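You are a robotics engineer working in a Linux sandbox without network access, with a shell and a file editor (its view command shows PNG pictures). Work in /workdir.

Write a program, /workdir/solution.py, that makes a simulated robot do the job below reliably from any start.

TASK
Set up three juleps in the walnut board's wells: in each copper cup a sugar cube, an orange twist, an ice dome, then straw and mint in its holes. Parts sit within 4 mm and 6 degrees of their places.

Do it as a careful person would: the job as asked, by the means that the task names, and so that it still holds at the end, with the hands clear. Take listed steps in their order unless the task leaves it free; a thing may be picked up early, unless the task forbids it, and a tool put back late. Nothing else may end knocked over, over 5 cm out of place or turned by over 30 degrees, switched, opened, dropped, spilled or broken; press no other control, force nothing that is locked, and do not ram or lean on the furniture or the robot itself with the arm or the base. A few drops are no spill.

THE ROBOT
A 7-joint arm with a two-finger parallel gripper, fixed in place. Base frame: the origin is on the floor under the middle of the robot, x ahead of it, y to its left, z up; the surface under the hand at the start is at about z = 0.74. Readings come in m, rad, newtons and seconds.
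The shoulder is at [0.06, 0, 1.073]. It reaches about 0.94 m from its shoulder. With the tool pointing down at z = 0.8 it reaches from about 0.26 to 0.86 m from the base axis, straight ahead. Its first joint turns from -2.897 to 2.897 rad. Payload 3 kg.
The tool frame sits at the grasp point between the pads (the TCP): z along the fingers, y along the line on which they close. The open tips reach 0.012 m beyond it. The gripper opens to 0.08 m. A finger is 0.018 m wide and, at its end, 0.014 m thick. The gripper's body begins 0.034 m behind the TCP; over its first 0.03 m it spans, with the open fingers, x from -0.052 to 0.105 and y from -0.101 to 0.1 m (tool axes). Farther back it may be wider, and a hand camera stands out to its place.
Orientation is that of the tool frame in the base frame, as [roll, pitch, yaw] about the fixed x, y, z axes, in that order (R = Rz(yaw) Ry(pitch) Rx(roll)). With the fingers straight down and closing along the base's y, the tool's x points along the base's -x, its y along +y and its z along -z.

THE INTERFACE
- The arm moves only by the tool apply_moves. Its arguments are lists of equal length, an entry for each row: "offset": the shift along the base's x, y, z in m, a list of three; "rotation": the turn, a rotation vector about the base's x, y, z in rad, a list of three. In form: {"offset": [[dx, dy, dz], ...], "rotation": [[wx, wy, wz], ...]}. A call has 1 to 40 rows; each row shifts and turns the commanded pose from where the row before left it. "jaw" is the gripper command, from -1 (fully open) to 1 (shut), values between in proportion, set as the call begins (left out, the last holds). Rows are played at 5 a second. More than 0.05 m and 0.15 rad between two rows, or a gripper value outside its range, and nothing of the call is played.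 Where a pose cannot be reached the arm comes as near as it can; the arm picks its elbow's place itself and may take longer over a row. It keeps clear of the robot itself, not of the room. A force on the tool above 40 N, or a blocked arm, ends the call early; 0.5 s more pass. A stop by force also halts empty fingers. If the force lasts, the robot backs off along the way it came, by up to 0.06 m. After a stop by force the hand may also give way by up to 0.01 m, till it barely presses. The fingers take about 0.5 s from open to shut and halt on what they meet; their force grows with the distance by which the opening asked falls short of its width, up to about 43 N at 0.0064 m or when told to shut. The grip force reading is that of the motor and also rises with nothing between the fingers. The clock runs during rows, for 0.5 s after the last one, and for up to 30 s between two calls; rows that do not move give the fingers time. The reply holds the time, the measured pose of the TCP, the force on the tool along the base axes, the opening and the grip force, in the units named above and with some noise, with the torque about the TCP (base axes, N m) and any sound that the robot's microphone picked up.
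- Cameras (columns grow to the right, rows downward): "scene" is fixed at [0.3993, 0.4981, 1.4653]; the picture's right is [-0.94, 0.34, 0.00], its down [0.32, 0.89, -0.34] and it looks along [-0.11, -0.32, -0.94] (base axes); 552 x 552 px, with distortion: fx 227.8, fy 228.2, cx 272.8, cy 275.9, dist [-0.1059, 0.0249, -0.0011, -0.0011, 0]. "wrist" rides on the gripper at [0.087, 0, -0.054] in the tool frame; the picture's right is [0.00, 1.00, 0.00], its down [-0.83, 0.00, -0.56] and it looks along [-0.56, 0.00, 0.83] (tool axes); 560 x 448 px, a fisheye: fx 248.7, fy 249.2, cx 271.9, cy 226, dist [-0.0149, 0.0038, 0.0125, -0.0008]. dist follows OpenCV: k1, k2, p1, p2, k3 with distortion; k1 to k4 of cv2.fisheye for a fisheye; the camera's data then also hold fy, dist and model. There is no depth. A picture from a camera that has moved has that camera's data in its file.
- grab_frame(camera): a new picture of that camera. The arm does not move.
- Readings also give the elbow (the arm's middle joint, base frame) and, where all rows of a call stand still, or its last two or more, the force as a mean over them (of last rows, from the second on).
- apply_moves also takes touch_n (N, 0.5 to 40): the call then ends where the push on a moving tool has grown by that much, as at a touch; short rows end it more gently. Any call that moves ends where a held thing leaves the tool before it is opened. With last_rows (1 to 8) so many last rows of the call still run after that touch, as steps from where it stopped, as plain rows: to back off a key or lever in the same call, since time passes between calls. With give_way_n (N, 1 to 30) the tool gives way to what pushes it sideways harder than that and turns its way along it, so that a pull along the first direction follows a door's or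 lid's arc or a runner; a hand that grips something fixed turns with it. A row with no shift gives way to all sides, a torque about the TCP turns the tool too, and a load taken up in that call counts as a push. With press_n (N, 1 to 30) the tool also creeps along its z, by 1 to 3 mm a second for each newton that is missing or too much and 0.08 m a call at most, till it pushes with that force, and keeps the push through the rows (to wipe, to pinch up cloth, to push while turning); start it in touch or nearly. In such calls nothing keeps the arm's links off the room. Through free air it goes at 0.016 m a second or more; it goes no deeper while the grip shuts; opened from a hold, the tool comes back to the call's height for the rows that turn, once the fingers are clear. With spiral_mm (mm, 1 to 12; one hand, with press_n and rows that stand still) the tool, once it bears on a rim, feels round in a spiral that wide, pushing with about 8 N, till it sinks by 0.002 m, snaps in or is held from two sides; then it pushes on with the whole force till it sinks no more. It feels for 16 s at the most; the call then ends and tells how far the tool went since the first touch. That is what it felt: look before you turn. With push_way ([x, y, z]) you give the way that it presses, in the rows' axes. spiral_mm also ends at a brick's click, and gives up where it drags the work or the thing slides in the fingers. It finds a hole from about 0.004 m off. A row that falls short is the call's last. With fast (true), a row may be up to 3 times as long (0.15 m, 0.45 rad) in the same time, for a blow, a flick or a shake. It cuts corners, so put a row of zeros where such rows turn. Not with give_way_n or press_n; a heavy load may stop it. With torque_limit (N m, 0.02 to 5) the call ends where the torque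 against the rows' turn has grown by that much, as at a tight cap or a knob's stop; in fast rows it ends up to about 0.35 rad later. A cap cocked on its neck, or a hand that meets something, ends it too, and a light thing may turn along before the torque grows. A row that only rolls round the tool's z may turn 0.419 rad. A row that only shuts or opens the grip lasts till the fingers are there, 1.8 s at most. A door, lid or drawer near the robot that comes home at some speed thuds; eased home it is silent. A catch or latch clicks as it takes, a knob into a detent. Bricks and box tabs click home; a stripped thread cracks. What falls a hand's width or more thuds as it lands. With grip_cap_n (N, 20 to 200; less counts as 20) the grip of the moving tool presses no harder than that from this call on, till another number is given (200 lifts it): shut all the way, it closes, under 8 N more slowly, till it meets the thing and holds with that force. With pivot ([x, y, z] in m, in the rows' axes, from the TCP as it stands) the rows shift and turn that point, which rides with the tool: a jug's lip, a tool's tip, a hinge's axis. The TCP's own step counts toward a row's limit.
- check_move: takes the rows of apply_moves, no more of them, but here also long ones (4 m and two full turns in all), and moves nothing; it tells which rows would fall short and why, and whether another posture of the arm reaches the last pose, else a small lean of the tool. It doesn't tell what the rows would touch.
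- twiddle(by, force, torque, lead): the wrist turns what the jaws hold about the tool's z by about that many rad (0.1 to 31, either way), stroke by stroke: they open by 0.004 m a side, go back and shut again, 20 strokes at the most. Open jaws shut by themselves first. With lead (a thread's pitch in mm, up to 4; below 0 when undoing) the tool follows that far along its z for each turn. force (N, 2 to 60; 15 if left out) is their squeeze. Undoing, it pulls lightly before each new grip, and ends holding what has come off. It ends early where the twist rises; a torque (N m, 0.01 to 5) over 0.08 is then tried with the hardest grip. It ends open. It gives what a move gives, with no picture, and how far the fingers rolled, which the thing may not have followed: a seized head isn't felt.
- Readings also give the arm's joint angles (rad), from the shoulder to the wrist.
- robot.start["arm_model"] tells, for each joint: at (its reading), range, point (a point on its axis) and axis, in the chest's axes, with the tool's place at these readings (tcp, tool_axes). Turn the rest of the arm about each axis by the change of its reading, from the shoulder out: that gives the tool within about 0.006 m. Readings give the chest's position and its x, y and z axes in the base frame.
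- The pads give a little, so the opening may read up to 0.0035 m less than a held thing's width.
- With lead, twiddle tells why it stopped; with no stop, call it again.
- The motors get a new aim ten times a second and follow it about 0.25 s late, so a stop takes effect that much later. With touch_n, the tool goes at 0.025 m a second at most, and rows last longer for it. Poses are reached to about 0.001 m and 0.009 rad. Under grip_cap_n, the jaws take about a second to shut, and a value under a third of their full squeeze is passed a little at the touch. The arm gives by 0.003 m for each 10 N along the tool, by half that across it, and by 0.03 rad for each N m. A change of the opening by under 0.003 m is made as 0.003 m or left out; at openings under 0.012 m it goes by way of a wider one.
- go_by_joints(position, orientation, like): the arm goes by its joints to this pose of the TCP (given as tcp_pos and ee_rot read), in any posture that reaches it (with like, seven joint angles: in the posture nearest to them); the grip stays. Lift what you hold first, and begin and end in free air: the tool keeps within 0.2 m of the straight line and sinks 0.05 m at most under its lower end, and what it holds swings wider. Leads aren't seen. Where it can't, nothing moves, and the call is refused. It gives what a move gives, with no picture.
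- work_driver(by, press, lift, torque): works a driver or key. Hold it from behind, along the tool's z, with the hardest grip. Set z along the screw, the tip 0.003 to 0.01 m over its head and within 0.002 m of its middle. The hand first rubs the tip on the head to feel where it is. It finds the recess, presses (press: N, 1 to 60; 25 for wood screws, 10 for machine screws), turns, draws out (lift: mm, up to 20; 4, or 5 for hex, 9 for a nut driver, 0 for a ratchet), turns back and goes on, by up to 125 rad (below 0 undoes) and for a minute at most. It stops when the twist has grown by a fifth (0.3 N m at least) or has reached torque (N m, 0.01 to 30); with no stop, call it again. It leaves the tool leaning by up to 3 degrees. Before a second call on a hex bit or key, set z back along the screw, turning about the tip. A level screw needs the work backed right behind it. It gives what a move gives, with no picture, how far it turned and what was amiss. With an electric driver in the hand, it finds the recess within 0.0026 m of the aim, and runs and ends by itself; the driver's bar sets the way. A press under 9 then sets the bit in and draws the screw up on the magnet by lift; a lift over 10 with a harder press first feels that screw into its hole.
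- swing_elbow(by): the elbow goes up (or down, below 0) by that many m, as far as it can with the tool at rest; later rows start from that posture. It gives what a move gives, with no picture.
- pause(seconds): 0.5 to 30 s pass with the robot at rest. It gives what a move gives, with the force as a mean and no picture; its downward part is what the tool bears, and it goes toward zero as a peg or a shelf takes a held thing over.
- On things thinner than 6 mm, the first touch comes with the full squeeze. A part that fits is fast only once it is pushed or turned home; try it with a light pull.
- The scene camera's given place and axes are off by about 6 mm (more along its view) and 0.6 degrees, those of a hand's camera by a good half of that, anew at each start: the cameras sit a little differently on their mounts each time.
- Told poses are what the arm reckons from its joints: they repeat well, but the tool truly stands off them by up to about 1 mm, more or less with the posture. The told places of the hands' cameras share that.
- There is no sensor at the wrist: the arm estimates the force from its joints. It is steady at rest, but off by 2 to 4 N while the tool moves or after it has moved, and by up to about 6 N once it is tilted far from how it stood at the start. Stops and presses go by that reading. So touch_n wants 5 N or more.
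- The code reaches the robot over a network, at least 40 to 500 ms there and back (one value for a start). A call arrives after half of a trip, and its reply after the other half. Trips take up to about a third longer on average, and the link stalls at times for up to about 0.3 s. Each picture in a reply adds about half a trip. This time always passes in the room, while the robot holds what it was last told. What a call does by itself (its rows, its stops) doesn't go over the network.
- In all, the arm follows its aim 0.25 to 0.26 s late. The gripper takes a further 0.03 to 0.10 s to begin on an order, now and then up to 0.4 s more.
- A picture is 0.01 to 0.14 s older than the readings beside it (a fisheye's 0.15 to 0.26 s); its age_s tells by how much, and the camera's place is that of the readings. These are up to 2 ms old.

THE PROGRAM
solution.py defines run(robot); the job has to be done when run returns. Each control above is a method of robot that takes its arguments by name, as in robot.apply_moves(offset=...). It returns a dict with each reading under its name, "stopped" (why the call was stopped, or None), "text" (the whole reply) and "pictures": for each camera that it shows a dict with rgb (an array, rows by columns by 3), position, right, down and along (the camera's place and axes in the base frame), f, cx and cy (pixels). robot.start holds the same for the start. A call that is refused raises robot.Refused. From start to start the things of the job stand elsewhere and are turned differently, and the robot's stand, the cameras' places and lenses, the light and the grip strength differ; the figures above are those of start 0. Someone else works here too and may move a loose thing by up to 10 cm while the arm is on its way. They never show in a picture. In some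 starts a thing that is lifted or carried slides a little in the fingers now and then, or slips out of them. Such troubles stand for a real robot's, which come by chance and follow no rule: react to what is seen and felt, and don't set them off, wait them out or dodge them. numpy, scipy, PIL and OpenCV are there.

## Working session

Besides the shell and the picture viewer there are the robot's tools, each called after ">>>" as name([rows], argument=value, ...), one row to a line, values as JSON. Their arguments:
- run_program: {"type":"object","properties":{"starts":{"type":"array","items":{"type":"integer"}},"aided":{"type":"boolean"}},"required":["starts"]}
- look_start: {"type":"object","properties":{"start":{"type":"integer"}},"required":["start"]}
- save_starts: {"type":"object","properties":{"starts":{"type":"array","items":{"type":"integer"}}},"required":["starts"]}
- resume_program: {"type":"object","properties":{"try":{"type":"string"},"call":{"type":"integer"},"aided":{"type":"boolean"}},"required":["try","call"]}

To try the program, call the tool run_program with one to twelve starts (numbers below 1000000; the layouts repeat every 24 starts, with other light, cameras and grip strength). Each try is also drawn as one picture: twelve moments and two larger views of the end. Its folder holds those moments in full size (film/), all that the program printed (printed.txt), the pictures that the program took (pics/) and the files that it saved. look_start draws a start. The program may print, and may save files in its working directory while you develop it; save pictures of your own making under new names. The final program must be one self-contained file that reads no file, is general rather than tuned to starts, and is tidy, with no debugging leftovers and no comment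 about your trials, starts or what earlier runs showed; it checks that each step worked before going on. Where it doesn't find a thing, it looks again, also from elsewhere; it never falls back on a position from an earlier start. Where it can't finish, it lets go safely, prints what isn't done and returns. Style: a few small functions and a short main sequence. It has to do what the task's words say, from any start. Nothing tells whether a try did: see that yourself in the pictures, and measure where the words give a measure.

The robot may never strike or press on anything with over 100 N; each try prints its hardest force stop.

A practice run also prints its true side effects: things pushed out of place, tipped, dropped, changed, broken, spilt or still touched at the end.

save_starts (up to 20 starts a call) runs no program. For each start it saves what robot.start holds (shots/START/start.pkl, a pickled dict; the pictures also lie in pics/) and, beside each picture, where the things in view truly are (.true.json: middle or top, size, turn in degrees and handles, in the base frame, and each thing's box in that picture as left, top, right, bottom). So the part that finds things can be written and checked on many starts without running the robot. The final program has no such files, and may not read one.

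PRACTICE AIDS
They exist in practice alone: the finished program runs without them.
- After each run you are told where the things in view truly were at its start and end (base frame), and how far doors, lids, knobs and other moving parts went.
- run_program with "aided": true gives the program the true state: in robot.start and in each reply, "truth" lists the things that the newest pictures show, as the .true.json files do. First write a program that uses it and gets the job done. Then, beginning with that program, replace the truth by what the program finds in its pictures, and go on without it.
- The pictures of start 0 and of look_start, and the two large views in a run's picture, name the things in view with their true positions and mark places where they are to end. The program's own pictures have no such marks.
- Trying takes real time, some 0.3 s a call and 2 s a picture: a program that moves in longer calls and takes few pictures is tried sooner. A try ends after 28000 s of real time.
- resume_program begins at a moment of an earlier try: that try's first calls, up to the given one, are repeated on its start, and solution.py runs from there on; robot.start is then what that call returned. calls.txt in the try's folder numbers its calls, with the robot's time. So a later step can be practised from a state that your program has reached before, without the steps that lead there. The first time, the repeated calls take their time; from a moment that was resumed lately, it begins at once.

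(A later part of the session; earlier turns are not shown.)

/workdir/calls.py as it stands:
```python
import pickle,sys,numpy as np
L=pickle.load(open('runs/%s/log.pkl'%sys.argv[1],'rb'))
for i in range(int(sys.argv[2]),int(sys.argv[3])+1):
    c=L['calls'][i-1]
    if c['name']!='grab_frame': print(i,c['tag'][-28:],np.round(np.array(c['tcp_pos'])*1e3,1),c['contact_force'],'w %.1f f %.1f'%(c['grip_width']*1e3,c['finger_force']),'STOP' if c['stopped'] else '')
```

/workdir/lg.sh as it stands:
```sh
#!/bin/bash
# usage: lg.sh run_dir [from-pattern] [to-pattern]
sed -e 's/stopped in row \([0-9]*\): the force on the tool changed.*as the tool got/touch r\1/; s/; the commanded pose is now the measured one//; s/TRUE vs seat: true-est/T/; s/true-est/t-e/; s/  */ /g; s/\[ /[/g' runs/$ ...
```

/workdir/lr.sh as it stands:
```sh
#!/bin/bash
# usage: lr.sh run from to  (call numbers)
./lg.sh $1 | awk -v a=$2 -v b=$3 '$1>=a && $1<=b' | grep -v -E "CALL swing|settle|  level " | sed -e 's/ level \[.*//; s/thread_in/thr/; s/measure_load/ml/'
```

>>> run_program(starts=[144,145,154,190,181,174,183,186,191,188,170,172], aided=true)

```text
start 144: the program ran to its end; ended at 48 s after 30 calls; force stops 0; side effects: none; picture: runs/064_start144/film.png
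truly, at the start (base frame, m): walnut serving board middle [0.359, 0.505, 0.751], turned -45.0 degrees; copper julep cup middle [0.257, 0.393, 0.787], turned 1.0 degrees; white sugar cube middle [0.515, 0.318, 0.751], turned -47.0 degrees; orange twist middle [0.546, 0.284, 0.751], turned -53.0 degrees; crushed ice dome middle [0.389, 0.632, 0.784], turned -44.0 degrees; black paper straw middle [0.626, 0.495, 0.808], turned -40.0 degrees; mint stalk middle [0.386, 0.177, 0.749], turned 53.0 degrees; copper julep cup middle [0.07, 0.505, 0.787], turned -133.0 degrees; white sugar cube middle [0.549, 0.35, 0.751], turned -40.0 degrees; orange twist middle [0.581, 0.316, 0.751], turned -47.0 degrees; crushed ice dome middle [0.452, 0.571, 0.784], turned -44.0 degrees; black paper straw middle [0.664, 0.463, 0.808], turned -40.0 degrees; mint stalk middle [0.751, 0.5, 0.749], turned -64.0 degrees; copper julep cup middle [0.338, 0.747, 0.787], turned -44.0 degrees; white sugar cube middle [0.584, 0.382, 0.751], turned -33.0 degrees; orange twist middle [0.615, 0.348, 0.751], turned -41.0 degrees
truly, at the end (base frame, m): walnut serving board middle [0.359, 0.505, 0.751], turned -45.0 degrees; copper julep cup middle [0.257, 0.393, 0.787], turned 1.0 degrees; white sugar cube middle [0.515, 0.318, 0.751], turned -47.0 degrees; orange twist middle [0.547, 0.285, 0.751], turned -53.0 degrees; crushed ice dome middle [0.389, 0.632, 0.784], turned -44.0 degrees; black paper straw middle [0.626, 0.495, 0.808], turned -40.0 degrees; mint stalk middle [0.386, 0.177, 0.749], turned 53.0 degrees; copper julep cup middle [0.07, 0.505, 0.787], turned -133.0 degrees; white sugar cube middle [0.549, 0.35, 0.751], turned -40.0 degrees; orange twist middle [0.581, 0.317, 0.751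], turned -47.0 degrees; crushed ice dome middle [0.452, 0.571, 0.784], turned -44.0 degrees; black paper straw middle [0.664, 0.463, 0.808], turned -40.0 degrees; mint stalk middle [0.751, 0.5, 0.749], turned -64.0 degrees; copper julep cup middle [0.338, 0.747, 0.787], turned -44.0 degrees; white sugar cube middle [0.584, 0.382, 0.751], turned -33.0 degrees; orange twist middle [0.616, 0.349, 0.751], turned -41.0 degrees

start 145: the program ran to its end; ended at 54 s after 30 calls; force stops 0; side effects: none; picture: runs/064_start145/film.png
truly, at the start (base frame, m): walnut serving board middle [0.346, 0.516, 0.751], turned -45.0 degrees; copper julep cup middle [0.128, 0.607, 0.787], turned -133.0 degrees; white sugar cube middle [0.483, 0.354, 0.751], turned -38.0 degrees; orange twist middle [0.52, 0.326, 0.751], turned -44.0 degrees; crushed ice dome middle [0.327, 0.692, 0.784], turned -46.0 degrees; black paper straw middle [0.593, 0.544, 0.808], turned -45.0 degrees; mint stalk middle [0.361, 0.283, 0.749], turned -71.0 degrees; copper julep cup middle [0.327, 0.833, 0.787], turned -37.0 degrees; white sugar cube middle [0.512, 0.391, 0.751], turned -31.0 degrees; orange twist middle [0.548, 0.363, 0.751], turned -38.0 degrees; crushed ice dome middle [0.389, 0.629, 0.784], turned -46.0 degrees; black paper straw middle [0.629, 0.508, 0.808], turned -45.0 degrees; mint stalk middle [0.27, 0.414, 0.749], turned -160.0 degrees; copper julep cup middle [0.433, 0.734, 0.787], turned 125.0 degrees; white sugar cube middle [0.541, 0.428, 0.751], turned -24.0 degrees; orange twist middle [0.577, 0.4, 0.751], turned -32.0 degrees
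truly, at the end (base frame, m): walnut serving board middle [0.346, 0.516, 0.751], turned -45.0 degrees; copper julep cup middle [0.128, 0.607, 0.787], turned -133.0 degrees; white sugar cube middle [0.483, 0.354, 0.751], turned -38.0 degrees; orange twist middle [0.521, 0.326, 0.751], turned -44.0 degrees; crushed ice dome middle [0.327, 0.692, 0.784], turned -46.0 degrees; black paper straw middle [0.593, 0.544, 0.808], turned -45.0 degrees; mint stalk middle [0.361, 0.283, 0.749], turned -71.0 degrees; copper julep cup middle [0.327, 0.833, 0.787], turned -37.0 degrees; white sugar cube middle [0.512, 0.391, 0.751], turned -31.0 degrees; orange twist middle [0.549, 0.362, 0.751], turned -37.0 degrees; crushed ice dome middle [0.389, 0.629, 0.784], turned -46.0 degrees; black paper straw middle [0.629, 0.508, 0.808], turned -45.0 degrees; mint stalk middle [0.27, 0.414, 0.749], turned -160.0 degrees; copper julep cup middle [0.433, 0.734, 0.787], turned 125.0 degrees; white sugar cube middle [0.541, 0.428, 0.751], turned -24.0 degrees; orange twist middle [0.576, 0.4, 0.751], turned -32.0 degrees

start 154: the program ran to its end; ended at 57 s after 30 calls; force stops 0; side effects: none; picture: runs/064_start154/film.png
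truly, at the start (base frame, m): walnut serving board middle [0.461, 0.079, 0.751], turned 7.0 degrees; copper julep cup middle [0.528, 0.343, 0.787], turned 29.0 degrees; white sugar cube middle [0.55, -0.063, 0.751], turned -86.0 degrees; orange twist middle [0.553, -0.109, 0.751], turned -92.0 degrees; crushed ice dome middle [0.68, 0.223, 0.784], turned -90.0 degrees; black paper straw middle [0.77, -0.058, 0.808], turned -82.0 degrees; mint stalk middle [0.59, 0.252, 0.749], turned -61.0 degrees; copper julep cup middle [0.443, 0.244, 0.787], turned 143.0 degrees; white sugar cube middle [0.597, -0.06, 0.751], turned -79.0 degrees; orange twist middle [0.6, -0.106, 0.751], turned -86.0 degrees; crushed ice dome middle [0.68, 0.135, 0.784], turned -90.0 degrees; black paper straw middle [0.777, -0.108, 0.808], turned -82.0 degrees; mint stalk middle [0.402, -0.078, 0.749], turned -89.0 degrees; copper julep cup middle [0.777, 0.204, 0.787], turned 91.0 degrees; white sugar cube middle [0.644, -0.057, 0.751], turned -72.0 degrees; orange twist middle [0.647, -0.103, 0.751], turned -80.0 degrees
truly, at the end (base frame, m): walnut serving board middle [0.461, 0.079, 0.751], turned 7.0 degrees; copper julep cup middle [0.528, 0.343, 0.787], turned 29.0 degrees; white sugar cube middle [0.55, -0.063, 0.751], turned -86.0 degrees; orange twist middle [0.553, -0.11, 0.751], turned -91.0 degrees; crushed ice dome middle [0.68, 0.223, 0.784], turned -90.0 degrees; black paper straw middle [0.77, -0.058, 0.808], turned -82.0 degrees; mint stalk middle [0.59, 0.252, 0.749], turned -61.0 degrees; copper julep cup middle [0.443, 0.244, 0.787], turned 143.0 degrees; white sugar cube middle [0.597, -0.06, 0.751], turned -79.0 degrees; orange twist middle [0.601, -0.103,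 0.751], turned -87.0 degrees; crushed ice dome middle [0.68, 0.135, 0.784], turned -90.0 degrees; black paper straw middle [0.777, -0.108, 0.808], turned -82.0 degrees; mint stalk middle [0.402, -0.078, 0.749], turned -89.0 degrees; copper julep cup middle [0.777, 0.204, 0.787], turned 91.0 degrees; white sugar cube middle [0.644, -0.057, 0.751], turned -72.0 degrees; orange twist middle [0.648, -0.104, 0.751], turned -80.0 degrees

start 190: the program ran to its end; ended at 2574 s after 1668 calls; force stops 0; side effects: none; picture: runs/064_start190/film.png
truly, at the start (base frame, m): walnut serving board middle [0.443, 0.13, 0.751], turned -10.0 degrees; copper julep cup middle [0.441, 0.283, 0.787], turned 163.0 degrees; white sugar cube middle [0.577, -0.135, 0.751], turned -92.0 degrees; orange twist middle [0.576, -0.181, 0.751], turned -98.0 degrees; crushed ice dome middle [0.679, 0.188, 0.784], turned -89.0 degrees; black paper straw middle [0.793, -0.059, 0.808], turned -92.0 degrees; mint stalk middle [0.504, -0.022, 0.749], turned -16.0 degrees; copper julep cup middle [0.621, 0.284, 0.787], turned 36.0 degrees; white sugar cube middle [0.624, -0.136, 0.751], turned -85.0 degrees; orange twist middle [0.623, -0.182, 0.751], turned -92.0 degrees; crushed ice dome middle [0.679, 0.1, 0.784], turned -89.0 degrees; black paper straw middle [0.792, -0.109, 0.808], turned -92.0 degrees; mint stalk middle [0.762, 0.078, 0.749], turned 29.0 degrees; copper julep cup middle [0.739, 0.335, 0.787], turned -169.0 degrees; white sugar cube middle [0.671, -0.137, 0.751], turned -78.0 degrees; orange twist middle [0.67, -0.183, 0.751], turned -86.0 degrees
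truly, at the end (base frame, m): walnut serving board middle [0.443, 0.13, 0.751], turned -10.0 degrees; copper julep cup middle [0.442, 0.13, 0.799], turned -71.0 degrees; crushed ice dome middle [0.442, 0.131, 0.837], turned -10.0 degrees; black paper straw middle [0.454, 0.129, 0.881], turned -150.0 degrees; mint stalk middle [0.432, 0.133, 0.881], turned -146.0 degrees; copper julep cup middle [0.357, 0.146, 0.799], turned 176.0 degrees; crushed ice dome middle [0.358, 0.146, 0.837], turned -10.0 degrees; black paper straw middle [0.37, 0.144, 0.881], turned 154.0 degrees; mint stalk middle [0.343, 0.149, 0.881], turned -56.0 degrees; copper julep cup middle [0.529, 0.116, 0.799], turned -178.0 degrees; crushed ice dome middle [0.529, 0.116, 0.837], turned -9.0 degrees; black paper straw middle [0.541, 0.113, 0.881], turned -154.0 degrees; mint stalk middle [0.519, 0.118, 0.881], turned 1.0 degrees; green bitters bottle middle [0.53, 0.385, 0.792], turned -90.0 degrees; ice pan middle [0.679, 0.1, 0.745], turned -89.0 degrees

start 181: the program ran to its end; ended at 2573 s after 1454 calls; force stops 0; side effects: none; picture: runs/064_start181/film.png
truly, at the start (base frame, m): walnut serving board middle [0.2, 0.469, 0.751], turned -131.0 degrees; copper julep cup middle [0.132, 0.613, 0.787], turned -85.0 degrees; white sugar cube middle [0.417, 0.364, 0.751], turned -42.0 degrees; orange twist middle [0.451, 0.333, 0.751], turned -48.0 degrees; crushed ice dome middle [0.322, 0.706, 0.784], turned -49.0 degrees; black paper straw middle [0.575, 0.582, 0.808], turned -39.0 degrees; mint stalk middle [0.294, 0.389, 0.749], turned 150.0 degrees; copper julep cup middle [0.174, 0.754, 0.787], turned -22.0 degrees; white sugar cube middle [0.448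, 0.399, 0.751], turned -35.0 degrees; orange twist middle [0.482, 0.368, 0.751], turned -42.0 degrees; crushed ice dome middle [0.38, 0.64, 0.784], turned -49.0 degrees; black paper straw middle [0.614, 0.551, 0.808], turned -39.0 degrees; mint stalk middle [0.414, 0.718, 0.749], turned -125.0 degrees; copper julep cup middle [0.261, 0.804, 0.787], turned -130.0 degrees; white sugar cube middle [0.48, 0.433, 0.751], turned -28.0 degrees; orange twist middle [0.514, 0.402, 0.751], turned -36.0 degrees
truly, at the end (base frame, m): walnut serving board middle [0.2, 0.469, 0.751], turned -131.0 degrees; copper julep cup middle [0.201, 0.468, 0.799], turned 144.0 degrees; crushed ice dome middle [0.201, 0.468, 0.837], turned -131.0 degrees; black paper straw middle [0.133, 0.393, 0.881], turned 44.0 degrees; mint stalk middle [0.211, 0.48, 0.881], turned -12.0 degrees; copper julep cup middle [0.142, 0.403, 0.799], turned 58.0 degrees; crushed ice dome middle [0.257, 0.536, 0.837], turned -132.0 degrees; black paper straw middle [0.193, 0.459, 0.881], turned -167.0 degrees; mint stalk middle [0.267, 0.547, 0.881], turned -42.0 degrees; copper julep cup middle [0.257, 0.536, 0.799], turned 8.0 degrees; crushed ice dome middle [0.141, 0.402, 0.837], turned -131.0 degrees; black paper straw middle [0.248, 0.526, 0.881], turned -168.0 degrees; mint stalk middle [0.152, 0.413, 0.881], turned 73.0 degrees; ice pan middle [0.38, 0.64, 0.745], turned -49.0 degrees; green bitters bottle middle [0.067, 0.753, 0.792], turned -45.0 degrees

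start 174: the program ran to its end; ended at 2424 s after 1464 calls; force stops 0; side effects: none; picture: runs/064_start174/film.png
truly, at the start (base frame, m): walnut serving board middle [0.435, 0.186, 0.751], turned -178.0 degrees; copper julep cup middle [0.425, 0.311, 0.787], turned 74.0 degrees; white sugar cube middle [0.528, 0.044, 0.751], turned -86.0 degrees; orange twist middle [0.532, -0.002, 0.751], turned -92.0 degrees; crushed ice dome middle [0.665, 0.323, 0.784], turned -93.0 degrees; black paper straw middle [0.741, 0.036, 0.808], turned -88.0 degrees; mint stalk middle [0.468, 0.052, 0.749], turned -3.0 degrees; copper julep cup middle [0.758, 0.155, 0.787], turned 89.0 degrees; white sugar cube middle [0.575, 0.047, 0.751], turned -79.0 degrees; orange twist middle [0.579, 0.001, 0.751], turned -86.0 degrees; crushed ice dome middle [0.661, 0.235, 0.784], turned -93.0 degrees; black paper straw middle [0.742, -0.014, 0.808], turned -88.0 degrees; mint stalk middle [0.864, -0.061, 0.8], turned -89.0 degrees; copper julep cup middle [0.758, 0.419, 0.787], turned -169.0 degrees; white sugar cube middle [0.622, 0.051, 0.751], turned -72.0 degrees; orange twist middle [0.625, 0.005, 0.751], turned -80.0 degrees
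truly, at the end (base frame, m): walnut serving board middle [0.435, 0.186, 0.751], turned -178.0 degrees; copper julep cup middle [0.348, 0.183, 0.799], turned 166.0 degrees; crushed ice dome middle [0.348, 0.183, 0.837], turned -179.0 degrees; black paper straw middle [0.511, 0.189, 0.881], turned 93.0 degrees; mint stalk middle [0.36, 0.18, 0.881], turned -58.0 degrees; copper julep cup middle [0.436, 0.187, 0.799], turned -119.0 degrees; crushed ice dome middle [0.523, 0.189, 0.837], turned -179.0 degrees; black paper straw middle [0.423, 0.186, 0.881], turned 43.0 degrees; mint stalk middle [0.539, 0.189, 0.881], turned 58.0 degrees; copper julep cup middle [0.524, 0.189, 0.799], turned 12.0 degrees; crushed ice dome middle [0.435, 0.186, 0.837], turned -179.0 degrees; black paper straw middle [0.335, 0.182, 0.881], turned -62.0 degrees; mint stalk middle [0.451, 0.186, 0.881], turned -119.0 degrees; sugar dish middle [0.575, 0.024, 0.744], turned 4.0 degrees; ice pan middle [0.661, 0.235, 0.745], turned -93.0 degrees; green bitters bottle middle [0.53, 0.485, 0.792], turned -90.0 degrees

start 183: the program ran to its end; ended at 2026 s after 1251 calls; force stops 0; side effects: none; picture: runs/064_start183/film.png
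truly, at the start (base frame, m): walnut serving board middle [0.562, 0.17, 0.751], turned -89.0 degrees; copper julep cup middle [0.733, 0.383, 0.787], turned -68.0 degrees; white sugar cube middle [0.555, -0.009, 0.751], turned -92.0 degrees; orange twist middle [0.553, -0.055, 0.751], turned -98.0 degrees; crushed ice dome middle [0.676, 0.275, 0.784], turned -88.0 degrees; black paper straw middle [0.767, 0.007, 0.808], turned -94.0 degrees; mint stalk middle [0.449, -0.068, 0.749], turned 178.0 degrees; copper julep cup middle [0.614, 0.375, 0.787], turned 14.0 degrees; white sugar cube middle [0.602, -0.01, 0.751], turned -85.0 degrees; orange twist middle [0.6, -0.056, 0.751], turned -92.0 degrees; crushed ice dome middle [0.68, 0.187, 0.784], turned -88.0 degrees; black paper straw middle [0.764, -0.043, 0.808], turned -94.0 degrees; mint stalk middle [0.42, 0.144, 0.749], turned 3.0 degrees; copper julep cup middle [0.428, 0.324, 0.787], turned -38.0 degrees; white sugar cube middle [0.649, -0.012, 0.751], turned -78.0 degrees; orange twist middle [0.647, -0.058, 0.751], turned -86.0 degrees
truly, at the end (base frame, m): walnut serving board middle [0.562, 0.17, 0.751], turned -89.0 degrees; copper julep cup middle [0.564, 0.083, 0.799], turned -157.0 degrees; crushed ice dome middle [0.562, 0.17, 0.837], turned -88.0 degrees; black paper straw middle [0.562, 0.158, 0.881], turned 175.0 degrees; mint stalk middle [0.561, 0.269, 0.881], turned -102.0 degrees; copper julep cup middle [0.56, 0.258, 0.799], turned -74.0 degrees; crushed ice dome middle [0.565, 0.082, 0.837], turned -90.0 degrees; black paper straw middle [0.565, 0.07, 0.881], turned 126.0 degrees; mint stalk middle [0.562, 0.18, 0.881], turned -45.0 degrees; copper julep cup middle [0.562, 0.171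, 0.799], turned -127.0 degrees; crushed ice dome middle [0.561, 0.259, 0.837], turned -89.0 degrees; black paper straw middle [0.561, 0.246, 0.881], turned 173.0 degrees; mint stalk middle [0.564, 0.097, 0.881], turned -46.0 degrees; ice pan middle [0.68, 0.187, 0.745], turned -88.0 degrees; sugar dish middle [0.604, -0.033, 0.744], turned -2.0 degrees; leaflet middle [0.905, 0.173, 0.873], turned -92.0 degrees

start 186: the program ran to its end; ended at 2059 s after 1283 calls; force stops 0; side effects: none; picture: runs/064_start186/film.png
truly, at the start (base frame, m): walnut serving board middle [0.55, 0.13, 0.751], turned -93.0 degrees; copper julep cup middle [0.421, 0.214, 0.787], turned 40.0 degrees; white sugar cube middle [0.553, -0.07, 0.751], turned -82.0 degrees; orange twist middle [0.56, -0.115, 0.751], turned -88.0 degrees; crushed ice dome middle [0.68, 0.223, 0.784], turned -90.0 degrees; black paper straw middle [0.77, -0.064, 0.808], turned -84.0 degrees; mint stalk middle [0.412, 0.033, 0.749], turned 12.0 degrees; copper julep cup middle [0.628, 0.338, 0.787], turned 4.0 degrees; white sugar cube middle [0.6, -0.063, 0.751], turned -75.0 degrees; orange twist middle [0.607, -0.108, 0.751], turned -82.0 degrees; crushed ice dome middle [0.68, 0.135, 0.784], turned -90.0 degrees; black paper straw middle [0.775, -0.114, 0.808], turned -84.0 degrees; mint stalk middle [0.627, -0.16, 0.749], turned -83.0 degrees; copper julep cup middle [0.742, 0.36, 0.787], turned 143.0 degrees; white sugar cube middle [0.646, -0.056, 0.751], turned -68.0 degrees; orange twist middle [0.653, -0.102, 0.751], turned -76.0 degrees
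truly, at the end (base frame, m): walnut serving board middle [0.55, 0.13, 0.751], turned -93.0 degrees; copper julep cup middle [0.554, 0.218, 0.799], turned -83.0 degrees; crushed ice dome middle [0.553, 0.219, 0.837], turned -93.0 degrees; black paper straw middle [0.547, 0.031, 0.881], turned 123.0 degrees; mint stalk middle [0.547, 0.053, 0.881], turned -48.0 degrees; copper julep cup middle [0.549, 0.13, 0.799], turned -105.0 degrees; crushed ice dome middle [0.548, 0.043, 0.837], turned -93.0 degrees; black paper straw middle [0.552, 0.207, 0.881], turned -173.0 degrees; mint stalk middle [0.556, 0.228, 0.881], turned 6.0 degrees; copper julep cup middle [0.546, 0.043, 0.799], turned 50.0 degrees; crushed ice dome middle [0.547, 0.131, 0.837], turned -93.0 degrees; black paper straw middle [0.546, 0.118, 0.881], turned 139.0 degrees; mint stalk middle [0.551, 0.146, 0.881], turned 61.0 degrees; ice pan middle [0.68, 0.135, 0.745], turned -90.0 degrees; sugar dish middle [0.607, -0.085, 0.744], turned 9.0 degrees; green bitters bottle middle [0.53, 0.435, 0.792], turned -90.0 degrees

start 191: the program ran to its end; ended at 2730 s after 1465 calls; force stops 0; side effects: none; picture: runs/064_start191/film.png
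truly, at the start (base frame, m): walnut serving board middle [0.429, 0.045, 0.751], turned -178.0 degrees; copper julep cup middle [0.457, 0.179, 0.787], turned -110.0 degrees; white sugar cube middle [0.557, -0.11, 0.751], turned -97.0 degrees; orange twist middle [0.551, -0.155, 0.751], turned -103.0 degrees; crushed ice dome middle [0.681, 0.176, 0.784], turned -93.0 degrees; black paper straw middle [0.765, -0.116, 0.808], turned -89.0 degrees; mint stalk middle [0.786, 0.133, 0.749], turned -153.0 degrees; copper julep cup middle [0.567, 0.297, 0.787], turned -145.0 degrees; white sugar cube middle [0.604, -0.116, 0.751], turned -90.0 degrees; orange twist middle [0.598, -0.161, 0.751], turned -97.0 degrees; crushed ice dome middle [0.677, 0.088, 0.784], turned -93.0 degrees; black paper straw middle [0.765, -0.166, 0.808], turned -89.0 degrees; mint stalk middle [0.503, -0.1, 0.758], turned -103.0 degrees; copper julep cup middle [0.742, 0.298, 0.787], turned -98.0 degrees; white sugar cube middle [0.65, -0.121, 0.751], turned -83.0 degrees; orange twist middle [0.644, -0.167, 0.751], turned -91.0 degrees
truly, at the end (base frame, m): walnut serving board middle [0.429, 0.045, 0.751], turned -178.0 degrees; copper julep cup middle [0.34, 0.043, 0.799], turned 27.0 degrees; crushed ice dome middle [0.34, 0.044, 0.837], turned -177.0 degrees; black paper straw middle [0.505, 0.047, 0.881], turned 93.0 degrees; mint stalk middle [0.444, 0.047, 0.881], turned -119.0 degrees; copper julep cup middle [0.429, 0.046, 0.799], turned -8.0 degrees; crushed ice dome middle [0.429, 0.047, 0.837], turned -179.0 degrees; black paper straw middle [0.416, 0.047, 0.881], turned -143.0 degrees; mint stalk middle [0.356, 0.044, 0.881], turned -57.0 degrees; copper julep cup middle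 [0.517, 0.048, 0.799], turned 83.0 degrees; crushed ice dome middle [0.517, 0.048, 0.837], turned -178.0 degrees; black paper straw middle [0.328, 0.043, 0.881], turned 5.0 degrees; mint stalk middle [0.527, 0.049, 0.881], turned -88.0 degrees; ice pan middle [0.677, 0.088, 0.745], turned -93.0 degrees; sugar dish middle [0.605, -0.139, 0.744], turned -7.0 degrees

start 188: the program ran to its end; ended at 1956 s after 1372 calls; force stops 0; side effects: none; picture: runs/064_start188/film.png
truly, at the start (base frame, m): walnut serving board middle [0.255, 0.532, 0.751], turned 161.0 degrees; copper julep cup middle [0.044, 0.486, 0.787], turned 68.0 degrees; white sugar cube middle [0.453, 0.473, 0.751], turned 3.0 degrees; orange twist middle [0.499, 0.475, 0.751], turned -3.0 degrees; crushed ice dome middle [0.177, 0.68, 0.784], turned 0.0 degrees; black paper straw middle [0.449, 0.748, 0.808], turned 4.0 degrees; mint stalk middle [0.584, 0.439, 0.749], turned 10.0 degrees; copper julep cup middle [0.054, 0.649, 0.787], turned 4.0 degrees; white sugar cube middle [0.451, 0.52, 0.751], turned 10.0 degrees; orange twist middle [0.496, 0.522, 0.751], turned 3.0 degrees; crushed ice dome middle [0.265, 0.68, 0.784], turned 0.0 degrees; black paper straw middle [0.499, 0.751, 0.808], turned 4.0 degrees; mint stalk middle [0.188, 0.774, 0.749], turned 81.0 degrees; copper julep cup middle [0.003, 0.738, 0.787], turned -26.0 degrees; white sugar cube middle [0.448, 0.567, 0.751], turned 17.0 degrees; orange twist middle [0.494, 0.569, 0.751], turned 9.0 degrees
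truly, at the end (base frame, m): walnut serving board middle [0.255, 0.532, 0.751], turned 161.0 degrees; copper julep cup middle [0.254, 0.532, 0.799], turned 49.0 degrees; crushed ice dome middle [0.336, 0.502, 0.837], turned -19.0 degrees; black paper straw middle [0.348, 0.498, 0.881], turned -19.0 degrees; mint stalk middle [0.327, 0.506, 0.881], turned 100.0 degrees; copper julep cup middle [0.171, 0.56, 0.799], turned -15.0 degrees; crushed ice dome middle [0.171, 0.561, 0.837], turned -19.0 degrees; black paper straw middle [0.268, 0.528, 0.881], turned -74.0 degrees; mint stalk middle [0.162, 0.564, 0.881], turned -12.0 degrees; copper julep cup middle [0.337, 0.502, 0.799], turned -105.0 degrees; crushed ice dome middle [0.256, 0.532, 0.837], turned -18.0 degrees; black paper straw middle [0.183, 0.556, 0.881], turned -58.0 degrees; mint stalk middle [0.246, 0.535, 0.881], turned 150.0 degrees; ice pan middle [0.265, 0.68, 0.745], turned 0.0 degrees; sugar dish middle [0.474, 0.521, 0.744], turned 93.0 degrees; green bitters bottle middle [-0.035, 0.53, 0.792], turned 0.0 degrees

start 170: the program ran to its end; ended at 4266 s after 2394 calls; force stops 0; side effects: none; picture: runs/064_start170/film.png
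truly, at the start (base frame, m): walnut serving board middle [0.28, 0.477, 0.751], turned 135.0 degrees; copper julep cup middle [0.101, 0.602, 0.787], turned -74.0 degrees; white sugar cube middle [0.484, 0.402, 0.751], turned -51.0 degrees; orange twist middle [0.513, 0.366, 0.751], turned -57.0 degrees; crushed ice dome middle [0.344, 0.659, 0.784], turned -31.0 degrees; black paper straw middle [0.629, 0.576, 0.808], turned -53.0 degrees; mint stalk middle [0.58, 0.642, 0.749], turned 135.0 degrees; copper julep cup middle [0.281, 0.756, 0.787], turned -69.0 degrees; white sugar cube middle [0.52, 0.432, 0.751], turned -44.0 degrees; orange twist middle [0.549, 0.396, 0.751], turned -51.0 degrees; crushed ice dome middle [0.42, 0.614, 0.784], turned -31.0 degrees; black paper straw middle [0.659, 0.536, 0.808], turned -53.0 degrees; mint stalk middle [0.533, 0.279, 0.753], turned 124.0 degrees; copper julep cup middle [0.433, 0.812, 0.787], turned 49.0 degrees; white sugar cube middle [0.557, 0.461, 0.751], turned -37.0 degrees; orange twist middle [0.586, 0.425, 0.751], turned -45.0 degrees
truly, at the end (base frame, m): walnut serving board middle [0.28, 0.477, 0.751], turned 135.0 degrees; copper julep cup middle [0.28, 0.478, 0.799], turned -118.0 degrees; crushed ice dome middle [0.218, 0.54, 0.837], turned -45.0 degrees; black paper straw middle [0.227, 0.53, 0.881], turned -66.0 degrees; mint stalk middle [0.577, 0.171, 0.755], turned -90.0 degrees; copper julep cup middle [0.343, 0.415, 0.799], turned -115.0 degrees; crushed ice dome middle [0.28, 0.479, 0.837], turned -45.0 degrees; black paper straw middle [0.289, 0.47, 0.881], turned -56.0 degrees; mint stalk middle [0.332, 0.426, 0.881], turned -1.0 degrees; copper julep cup middle [0.218, 0.539,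 0.799], turned -132.0 degrees; crushed ice dome middle [0.343, 0.415, 0.837], turned -45.0 degrees; black paper straw middle [0.352, 0.407, 0.881], turned 135.0 degrees; mint stalk middle [0.495, 0.717, 0.749], turned 54.0 degrees; ice pan middle [0.42, 0.614, 0.745], turned -31.0 degrees; sugar dish middle [0.532, 0.412, 0.744], turned 39.0 degrees; green bitters bottle middle [0.138, 0.753, 0.792], turned -45.0 degrees

start 172: the program ran to its end; ended at 2435 s after 1505 calls; force stops 0; side effects: none; picture: runs/064_start172/film.png
truly, at the start (base frame, m): walnut serving board middle [0.136, 0.569, 0.751], turned -131.0 degrees; copper julep cup middle [0.076, 0.782, 0.787], turned -175.0 degrees; white sugar cube middle [0.261, 0.444, 0.751], turned -32.0 degrees; orange twist middle [0.3, 0.419, 0.751], turned -38.0 degrees; crushed ice dome middle [0.252, 0.78, 0.784], turned -45.0 degrees; black paper straw middle [0.498, 0.664, 0.808], turned -54.0 degrees; mint stalk middle [0.402, 0.443, 0.749], turned 150.0 degrees; copper julep cup middle [-0.044, 0.709, 0.787], turned -87.0 degrees; white sugar cube middle [0.287, 0.483, 0.751], turned -25.0 degrees; orange twist middle [0.325, 0.459, 0.751], turned -32.0 degrees; crushed ice dome middle [0.315, 0.718, 0.784], turned -45.0 degrees; black paper straw middle [0.528, 0.623, 0.808], turned -54.0 degrees; mint stalk middle [0.468, 0.583, 0.78], turned -175.0 degrees; copper julep cup middle [0.187, 0.844, 0.787], turned 48.0 degrees; white sugar cube middle [0.312, 0.523, 0.751], turned -18.0 degrees; orange twist middle [0.351, 0.498, 0.751], turned -26.0 degrees
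truly, at the end (base frame, m): walnut serving board middle [0.136, 0.569, 0.751], turned -131.0 degrees; copper julep cup middle [0.08, 0.502, 0.799], turned 55.0 degrees; crushed ice dome middle [0.193, 0.637, 0.837], turned -130.0 degrees; black paper straw middle [0.07, 0.494, 0.881], turned 176.0 degrees; mint stalk middle [0.086, 0.51, 0.881], turned 145.0 degrees; copper julep cup middle [0.136, 0.568, 0.799], turned 127.0 degrees; crushed ice dome middle [0.079, 0.503, 0.837], turned -131.0 degrees; black paper straw middle [0.185, 0.628, 0.881], turned 177.0 degrees; mint stalk middle [0.145, 0.58, 0.881], turned 2.0 degrees; copper julep cup middle [0.193, 0.636, 0.799], turned -157.0 degrees; crushed ice dome middle [0.135, 0.568, 0.837], turned -130.0 degrees; black paper straw middle [0.127, 0.559, 0.881], turned 176.0 degrees; mint stalk middle [0.2, 0.644, 0.881], turned -69.0 degrees; sugar dish middle [0.307, 0.473, 0.744], turned 58.0 degrees; ice pan middle [0.315, 0.718, 0.745], turned -45.0 degrees; green bitters bottle middle [-0.004, 0.824, 0.792], turned -45.0 degrees
```

```bash
cd /workdir; ./sm.sh 064 2>&1 | cut -c1-260; cat runs/064_start144/log.txt | head; python3 calls.py 064_start144 1 30
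```

```text
== 064_start144 30 calls 33 s
== 064_start145 30 calls 35 s
== 064_start154 30 calls 36 s
== 064_start170 2394 calls 4302 s
   cup2 @76 102:trouble: cup isn't where i (1.0 0 0)
   cube2 @262 laid poke*3 (c 1.2 0 0)
   dome2 @715 (220.4 14 0 X)
   straw2 @837 (334.1 0 0 X)
   stalk2 @1979 (3.4 0 2) (2.6 0 4)*2
   stalk1 @1990 laid 1606:trouble: fingers met somet*3 1649:trouble: mint isn't where *24
   stalk0 @2190 1793:trouble: mint isn't where *28 2392:not done: mint of julep 1 2392:not done: mint of julep 2
== 064_start172 1505 calls 2710 s
   cube2 @223 laid poke*3 (c 0.4 0 0)
   cube1 @418 poke*4 (c 1.3 0 0)
   cube0 @607 poke*2 (c 1.9 1 0)
   dome1 @883 (87.5 1 0 X)
   straw1 @1018 (88.5 0 0 X)
   stalk2 @1474 (4.6 0 8 X) (2.1 0 3)*2
   stalk1 @1483 laid (4.5 0 7 X) (3.5 0 7 X) (1.5 0 3)*2
   stalk0 @1492 laid (86.7 0 3 X)*3
== 064_start174 1464 calls 2763 s
   cube2 @214 poke*2 (c 0.6 2 0)
   cube1 @324 poke*2 (c 1.5 0 0)
   cube0 @445 poke*4 (c 1.1 1 0)
   dome1 @762 (88.1 1 0 X)
   straw2 @835 (437.1 0 0 X)
   stalk2 @1429 laid (3.2 0 5)*2
   stalk1 @1442 (88.8 0 5 X)*4
   stalk0 @1453 laid (3.8 0 8 X) (2.6 0 5) (2.6 0 3) (2.6 0 6) (2.6 0 3)*2
== 064_start181 1451 calls 2712 s
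   cube2 @229 laid (c 2.8 0 0)
   dome2 @593 (340.2 82 0 X)
   straw2 @717 824:trouble: fingers missed st (1.3 0 0)
   straw0 @972 (88.9 0 0 X)
   stalk2 @1415 (196.3 0 83 X)*2 (91.1 0 3 X)
   stalk1 @1427 laid (3.9 0 5) (2.5 0 6) (3.2 0 3)*2
   stalk0 @1438 laid (5.2 0 7 X) (2.6 0 3)*2
== 064_start183 1251 calls 2317 s
   cup0 @170 c (0.6 0 0)
   cube0 @358 poke*4 (c 1.9 1 0)
   straw0 @839 (87.5 0 0 X)
   stalk2 @1188 laid (201.1 0 83 X)*2 (85.4 0 3 X)*2
   stalk1 @1229 (3.7 0 7 X) (2.6 0 3)*2
   stalk0 @1238 (4.2 0 8 X) (2.2 0 3)*2
== 064_start186 1283 calls 2368 s
   cup1 @128 c*2 (1.0 0 0)
   cup0 @217 230:trouble: fingers met somet (0.6 0 0)
   cube2 @277 poke*3 (c 0.6 1 0)
   dome1 @655 (87.5 0 0 X)
   straw1 @779 (87.0 0 0 X)
   stalk2 @1248 (4.8 0 6 X) (2.1 0 2)*2
   stalk1 @1259 laid (89.9 0 2 X) (85.4 0 4 X)
   stalk0 @1270 laid (4.5 0 7 X) (3.2 0 4)*2
== 064_start188 1372 calls 2303 s
   cube0 @342 poke*6 (c 1.7 0 0)
   dome1 @680 (88.1 0 0 X)
   straw0 @913 (87.9 0 0 X)
   stalk2 @1301 (3.6 0 5) (1.9 0 4)*2
   stalk1 @1311 laid (89.8 0 4 X)*2 (85.1 0 3 X)*2
   stalk0 @1357 laid (4.4 0 7 X) (3.0 0 3)*2
== 064_start190 1668 calls 2830 s
   cube2 @217 poke*2 (c 1.7 1 0)
   cube1 @359 poke*3 (c 0.7 0 0)
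   cube0 @505 laid poke*2 (c 1.1 2 0)
   twist2 @658 685:trouble: twist isn't where (c 1.7 0 0)(t 1.7 1 0)
   twist0 @751 poke*3 (c 1.1 2 0)(t 0.8 0 0)
   straw2 @1042 1152:trouble: fingers missed st (1.8 0 0)
   stalk2 @1632 (4.9 0 8 X) (1.1 0 3)*2
   stalk1 @1641 (4.4 0 8 X) (0.8 0 3)*2
   stalk0 @1655 laid (5.6 0 7 X) (1.8 0 3)*2
== 064_start191 1464 calls 2871 s
   cube2 @225 laid (c 1.6 0 0)
   cube0 @409 poke*3 (c 1.8 0 0)
   twist0 @662 (c 0.4 0 0)(t 1.8 2 60 X)
   stalk2 @1422 (3.9 0 8 X) (2.1 0 4)*2
   stalk1 @1434 laid (4.2 0 5 X) (2.3 0 3)*2
   stalk0 @1449 laid (4.4 0 7 X) (2.8 0 3)*2
   3    7.9 STOP  stopped in row 1: the force on the tool changed by as much as was asked; the commanded pose now lies on the row's line, as far along as the tool got [-0.7, -2.6, 2.3] [0.6155, 0.3476, 0.7704]
   3    7.9 touch
  10   17.1 lost
  13   23.9 STOP  stopped in row 1: the force on the tool changed by as much as was asked; the commanded pose now lies on the row's line, as far along as the tool got [-1.4, -2.1, 3.8] [0.5812, 0.3167, 0.7703]
  13   23.9 touch
  20   32.6 lost
  23   39.2 STOP  stopped in row 1: the force on the tool changed by as much as was asked; the commanded pose now lies on the row's line, as far along as the tool got [0.1, -1.3, 1.5] [0.5456, 0.2842, 0.7704]
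  23   39.2 touch
  30   47.8 lost
  30   47.8 END real 33
1  [ 230.4  380.6 1058.1] [0.1, 0.0, 0.3] w 23.0 f 0.0 
2  [615.8 348.  770.3] [1.4, -1.1, 3.1] w 23.2 f 0.1 
3  [615.5 347.6 770.4] [-0.7, -2.6, 2.3] w 23.0 f 0.1 STOP
4  [615.3 347.6 770.4] [0.3, -1.6, 0.8] w 11.1 f 0.2 
5  [615.3 347.6 770.5] [-0.2, -1.8, 0.7] w 11.1 f 0.0 
6  [414.8 253.5 859.1] [-0.6, -2.0, 0.6] w 11.1 f 0.1 
8  [414.8 253.6 859.2] [-0.3, -2.3, 0.7] w 50.0 f 0.1 
9  [414.7 253.5 868.5] [0.3, -1.4, -2.8] w 50.0 f 0.0 
11  [414.5 253.8 869.7] [-0.4, -1.5, -2.3] w 23.0 f 0.0 
12  [581.  316.6 770.2] [-0.4, -0.6, 2.0] w 23.0 f 0.1 
13  [581.2 316.7 770.3] [-1.4, -2.1, 3.8] w 23.0 f 0.1 STOP
14  [580.2 316.5 770.5] [-0.1, -1.9, 0.7] w 11.1 f 0.3 
15  [580.3 316.6 770.5] [-0.1, -1.7, 0.6] w 11.1 f 0.1 
16  [420.3 250.1 859.3] [0.3, -0.7, 1.3] w 11.1 f 0.1 
18  [420.3 250.1 859.4] [0.3, -0.8, 1.3] w 50.0 f 0.0 
19  [420.1 249.8 869.6] [1.7, -1.1, -0.8] w 50.0 f 0.0 
21  [420.1 249.9 869.5] [1.8, -1.0, -1.0] w 22.7 f 0.0 
22  [545.7 284.5 770.6] [1.0, -0.5, 0.2] w 22.7 f 0.2 
23  [545.6 284.2 770.4] [0.1, -1.3, 1.5] w 23.0 f 0.0 STOP
24  [545.6 284.2 770.4] [0.5, -0.9, -0.4] w 10.8 f 0.3 
25  [545.6 284.2 770.4] [0.5, -0.9, -0.4] w 10.8 f 0.1 
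26  [422.4 248.6 859.4] [-0.3, -1.6, 0.7] w 10.8 f 0.0 
28  [422.4 248.6 859.5] [-0.2, -1.5, 0.7] w 16.7 f 0.0 
29  [422.  248.4 869.4] [-0.3, -0.5, -2.1] w 16.7 f 0.1 
```

```bash
cd /workdir; ./lr.sh 064_start170 1480 1700 | cut -c1-170 | head -90; ./lr.sh 064_start170 1785 1825 | cut -c1-170
```

```text
1480  close t-e [0.7 -0.5 0.3] yaw -2 tilt 83
1492  leaves True 30.4 9.9
1497  held fetch off [-0.1 0.8 -0.9] tilt 83/83 yaw -3 w 30.4 f 9.6 level
1502  held thr/ml off [-0. 0.2 -0.3] tilt 0/0 yaw -1 w 30.4 f 9.7
1502  fit_held q 1.00 moved [-0.9 0.8 0.8] t-e [-0.1 0.7 0.2] yaw -1 tilt 0
1504  held thr off [1. -0.2 -0.7] tilt 0/0 yaw -1 w 30.4 f 9.7
1508  held thr/feel_in off [0.3 0.4 -0.8] tilt 0/0 yaw -1 w 30.4 f 9.6
1523  inspect mint stalk 2 T [0.8 3.3 -0.2] yaw -1 tilt 2 | seen foot [-1.5 1.4 -0.6] mid [-2.1 3.3 -0.6] yaw 0.0 tilt 1.8 q 1.00
1523  choose [334.1 427.5 880.7] 0.0 [-0. -0. 4.]
1533  leaves True 30.0 9.0
1542  held stand_up off [-0.5 -0.3 -0.3] tilt 3/2 yaw -1 w 30.0 f 8.8
1554  inspect mint stalk 2 T [-1.2 2.3 -0.2] yaw -1 tilt 4 | seen foot [1.7 0.5 -0.6] mid [-2.4 0.7 -0.7] yaw 0.1 tilt 3.8 q 1.00
1554  FIT mint stalk 1
1554  choose [569.4 644.1 749.2] 5.8 [0. -0. 10.]
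1554  choose [495.1 717.6 748.3] 2.5 [0. -0. 10.]
1554  raking [569.4 644.1 749.2] 4.9 [-76.9 -56. 0. ]
1561  close t-e [0.3 0.7 0.1] yaw 1 tilt 83
1565  CALL go_by_joints time_s: 2771.9 tcp_pos: [0.3524, 0.3682, 1.0901] ee_rot: [3.136, 0.502, -2.093] contact_force: [1.1,
1565  UNWIND
1573  leaves True 30.4 9.8
1578  held lay_out/fetch off [-0.1 -0.6 0.8] tilt 82/83 yaw 3 w 30.4 f 10.1 level
1593  laid out
1593  choose [495.1 717.6 748.3] 2.5 [0. -0. 10.]
1593  choose [596.2 171.8 754.5] 0.1 [0. -0. 1.]
1593  plan [495.1 717.6 748.3] inf
1593  plan [596.2 171.8 754.5] 1.8 tilt 1.10
1600  close t-e [-18.8 -0.9 0.7] yaw -0 tilt 89
1604  STOP fetch/take touch r2 [1.6, -0.4, 1.5] [0.6513, 0.1724, 0.7667]
1606  PRINT trouble: the fingers met something beside the mint stalk
1606  choose [495.1 717.6 748.3] 2.5 [0. -0. 10.]
1606  choose [595.8 171.9 754.3] 0.1 [-0. 0. 1.]
1606  plan [495.1 717.6 748.3] inf
1606  plan [595.8 171.9 754.3] 4.8 tilt 1.10
1606  choose [495.1 717.6 748.3] 2.5 [0. -0. 10.]
1606  choose [595.8 171.9 754.3] 0.1 [-0. 0. 1.]
1613  close t-e [-18.8 -0.7 0.2] yaw -0 tilt 89
1617  STOP lay_out/fetch/take touch r2 [0.7, -0.2, -0.9] [0.6437, 0.1715, 0.7641]
1619  PRINT trouble: the fingers met something beside the mint stalk
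1619  choose [495.1 717.6 748.3] 2.5 [0. -0. 10.]
1619  choose [595.8 171.7 754.8] 0.1 [0. -0. 1.]
1619  plan [495.1 717.6 748.3] inf
1619  plan [595.8 171.7 754.8] 4.8 tilt 1.10
1619  choose [495.1 717.6 748.3] 2.5 [0. -0. 10.]
1619  choose [595.8 171.7 754.8] 0.1 [0. -0. 1.]
1626  close t-e [-20.8 -0.8 0.3] yaw -0 tilt 89
1633  STOP lay_out/fetch/take touch r2 [1.4, -0.5, 0.4] [0.6468, 0.1718, 0.7642]
1635  PRINT trouble: the fingers met something beside the mint stalk
1635  choose [495.1 717.6 748.3] 2.5 [0. -0. 10.]
1635  choose [597.8 171.8 754.7] 0.1 [0. -0. 1.]
1635  plan [495.1 717.6 748.3] inf
1635  plan [597.8 171.8 754.7] 4.8 tilt 1.10
1635  choose [495.1 717.6 748.3] 2.5 [0. -0. 10.]
1635  choose [597.8 171.8 754.7] 0.1 [0. -0. 1.]
1649  about [array([495.1, 717.6, 748.3]), array([597.7, 171.8, 754. ])]
1649  PRINT trouble: the mint stalk isn't where it was
1649  choose [495.1 717.6 748.3] 2.5 [0. -0. 10.]
1649  choose [597.7 171.8 754. ] 0.1 [0. 0. 1.]
1649  plan [495.1 717.6 748.3] inf
1649  plan [597.7 171.8 754. ] 4.8 tilt 1.10
1649  choose [495.1 717.6 748.3] 2.5 [0. -0. 10.]
1649  choose [597.7 171.8 754. ] 0.1 [0. 0. 1.]
1663  about [array([495.1, 717.6, 748.3]), array([598.1, 172. , 754.2])]
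1663  PRINT trouble: the mint stalk isn't where it was
1663  plan [495.1 717.6 748.3] inf
1663  plan [598.1 172. 754.2] 4.8 tilt 1.10
1663  choose [495.1 717.6 748.3] 2.5 [0. -0. 10.]
1663  choose [598.1 172. 754.2] 0.1 [0. 0. 1.]
1677  about [array([495.1, 717.6, 748.3]), array([597.6, 171.9, 754.8])]
1677  PRINT trouble: the mint stalk isn't where it was
1677  plan [495.1 717.6 748.3] inf
1677  plan [597.6 171.9 754.8] 4.8 tilt 1.10
1677  choose [495.1 717.6 748.3] 2.5 [0. -0. 10.]
1677  choose [597.6 171.9 754.8] 0.1 [-0. -0. 1.]
1691  about [array([495.1, 717.6, 748.3]), array([597.8, 171.8, 754.2])]
1691  PRINT trouble: the mint stalk isn't where it was
1691  plan [495.1 717.6 748.3] inf
1691  plan [597.8 171.8 754.2] 4.8 tilt 1.10
1691  choose [495.1 717.6 748.3] 2.5 [0. -0. 10.]
1691  choose [597.8 171.8 754.2] 0.1 [-0. -0. 1.]
1793  about [array([495.1, 717.6, 748.3]), array([596.7, 171.9, 754.9])]
1793  PRINT trouble: the mint stalk isn't where it was
1793  choose [495.1 717.6 748.3] 2.5 [0. -0. 10.]
1793  choose [596.7 171.9 754.9] 0.1 [-0. -0. 1.]
1793  plan [495.1 717.6 748.3] inf
1793  plan [596.7 171.9 754.9] 5.2 tilt 1.10
1793  choose [495.1 717.6 748.3] 2.5 [0. -0. 10.]
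1793  choose [596.7 171.9 754.9] 0.1 [-0. -0. 1.]
1807  about [array([495.1, 717.6, 748.3]), array([596.5, 171.8, 754.1])]
1807  PRINT trouble: the mint stalk isn't where it was
1807  choose [495.1 717.6 748.3] 2.5 [0. -0. 10.]
1807  choose [596.5 171.8 754.1] 0.1 [0. 0. 1.]
1807  plan [495.1 717.6 748.3] inf
1807  plan [596.5 171.8 754.1] 5.2 tilt 1.10
1807  choose [495.1 717.6 748.3] 2.5 [0. -0. 10.]
1807  choose [596.5 171.8 754.1] 0.1 [0. 0. 1.]
1821  about [array([495.1, 717.6, 748.3]), array([597.1, 171.8, 754.1])]
1821  PRINT trouble: the mint stalk isn't where it was
1821  choose [495.1 717.6 748.3] 2.5 [0. -0. 10.]
1821  choose [597.1 171.8 754.1] 0.1 [-0. -0. 1.]
1821  plan [495.1 717.6 748.3] inf
1821  plan [597.1 171.8 754.1] 5.2 tilt 1.10
1821  choose [495.1 717.6 748.3] 2.5 [0. -0. 10.]
1821  choose [597.1 171.8 754.1] 0.1 [-0. -0. 1.]
```

```bash
cd /workdir; ./lr.sh 064_start191 660 740 | cut -c1-170;  ./lg.sh 064_start170 | grep -E "survey|FIT mint|choose|rak|RAK|laid|plan \[5[0-9][0-9].[0-9] [26]" | awk '$1<1500' | head -40
```

```text
662  see sugar cube q 1.10 t-e [-1.1 -0.7 -0.5] yaw -1 tilt 0 err [-0.1 -1.9] 0.0 lens [4.9 3.1 149.7]
662  see orange twist q 1.04 t-e [-0.5 -0.8 0. ] yaw 2 tilt 0 err [1. -2.5] -1.1 lens [4.9 3.1 149.7]
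662  FIT orange twist 0
662  plan [644.1 -165.8 751. ] 2.0 tilt 0.00
669  close t-e [-0.7 -1.9 0. ] yaw -1 tilt 0
676  STOP fetch/take touch r2 [0.1, 0.4, 1.4] [0.6475, -0.1655, 0.7602]
686  held fetch off [-2.5 -0.5 -0.6] tilt 0/0 yaw 0 w 14.3 f 16.8
689  UNWIND
693  held drop_in off [-2.7 -0.1 -1. ] tilt 0/0 yaw 0 w 14.3 f 16.0
697  held drop_in off [-2.4 0.1 -0.5] tilt 0/0 yaw 0 w 14.3 f 16.2
709  see sugar cube q 1.06 t-e [-0.4 -0.1 -0.5] yaw 2 tilt 0 err [-0.4 0.2] 0.9 lens [4.9 2.9 149.5]
709  see orange twist q 0.94 t-e [-2.4 -1. 0. ] yaw 1 tilt 60 err [-1.8 -0.2] 2.7 lens [4.9 2.9 149.5]
709  FIT ice dome 2
709  plan [678. 88.8 783.4] 2.3 tilt 0.30
709  plan [674.1 0.9 783.3] 2.1 tilt 0.30
709  plan [682. 176.8 783.3] 1.4 tilt 0.55
713  CALL go_by_joints time_s: 1260.3 tcp_pos: [0.5129, 0.1284, 1.0901] ee_rot: [3.138, -0.149, 2.312] contact_force: [-0.3
713  UNWIND
719  close t-e [-1. -0.9 0.2] yaw -0 tilt 0
733  held fetch off [0.4 -0.5 0.1] tilt 0/0 yaw 0 w 55.9 f 16.9
738  held set_dome off [-0. -0.2 -0.7] tilt 0/0 yaw 0 w 55.9 f 17.2
76  survey mount [-0.2 -1.2 2. 2.2 -0.2 15. ] [('cup', 3), ('cube', 3), ('twist', 3), ('dome', 3), ('straw', 3), ('mint', 3)] board -15
316  choose [496.3 716.9 748.8] 6.1 [8.5 -0. 6.5]
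316  choose [534.2 279.5 752.7] 2.5 [8.5 0. 1. ]
316  choose [581.1 643.2 749.3] inf None
355  laid out
1152  FIT mint stalk 2
1152  choose [496.3 716.9 748.8] 2.8 [0. -0. 10.]
1152  choose [581.1 643.2 749.3] inf None
1152  choose [388.2 262.5 749.7] 0.1 [-0. 0. 1.]
1152  raking [581.1 643.2 749.3] 1.9 [-84. -44.6 0. ]
1159  raking [579.8 642. 749. ] 2.0 [-84. -44.6 0. ]
1183  held rake/fetch off [0.1 0.1 0.6] tilt 83/83 yaw -2 w 30.4 f 10.3 level
1185  held rake/measure_load off [-0.2 0.6 0.4] tilt 0/0 yaw -1 w 30.4 f 10.3 level [-3. -4.6]
1208  RAKED [579.8 642. 749. ]
1208  choose [387.6 261.7 750.8] 0.1 [0. 0. 1.]
1208  choose [566.9 645.8 749.9] 5.0 [-0. -0. 10.]
1208  choose [495. 717.7 748.3] 2.5 [0. 0. 10.]
1208  raking [566.9 645.8 749.9] 2.5 [-75. -58.5 0. ]
1215  raking [566.2 644.8 748.9] 2.3 [-74.9 -58.6 0. ]
1238  held rake/fetch off [0.1 -0.3 -0.6] tilt 83/83 yaw -2 w 30.4 f 10.0 level
1240  held rake/measure_load off [-0.3 -0.4 -0.1] tilt 0/0 yaw -1 w 30.4 f 9.4 level [-1.1 2.9]
1261  RAKED [566.2 644.8 748.9]
1261  choose [386.5 261.6 748.9] 0.1 [-0. -0. 1.]
1261  choose [562.4 648. 749.2] 6.9 [-0. 0. 10.]
1261  choose [495. 717.5 748.3] 2.5 [0. -0. 10.]
1261  raking [562.4 648. 749.2] 2.5 [-69.5 -64.9 0. ]
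1268  raking [562.5 648.1 749.3] 2.5 [-69.4 -65. 0. ]
1292  held rake/fetch off [1. -0.6 0.3] tilt 83/83 yaw 1 w 30.4 f 10.1 level
1294  held rake/measure_load off [1.3 -1.1 -0.1] tilt 1/0 yaw 1 w 30.4 f 10.1 level [1.1 3. ]
1315  RAKED [562.5 648.1 749.3]
1315  choose [385.8 262.5 748.9] 0.1 [0. 0. 1.]
1315  choose [560. 650. 749.] 7.6 [-0. -0. 10.]
1315  choose [495. 717.6 748.1] 2.6 [-0. -0. 10.]
1315  raking [560. 650. 749.] 2.7 [-37.2 -75.8 0. ]
1322  raking [559.3 649. 749.4] 1.8 [-37.1 -75.9 0. ]
1343  held rake/fetch off [0.2 0.2 0.4] tilt 83/83 yaw -3 w 30.4 f 9.7 level
1347  held rake/measure_load off [0.7 -0.8 0.5] tilt 1/0 yaw 0 w 30.4 f 9.5 level [-2.8 -1.1]
1366  RAKED [559.3 649. 749.4]
1366  choose [384.6 263. 749.2] 0.1 [0. -0. 1.]
1366  choose [577.8 636.7 749.1] 7.3 [0. 0. 10.]
```

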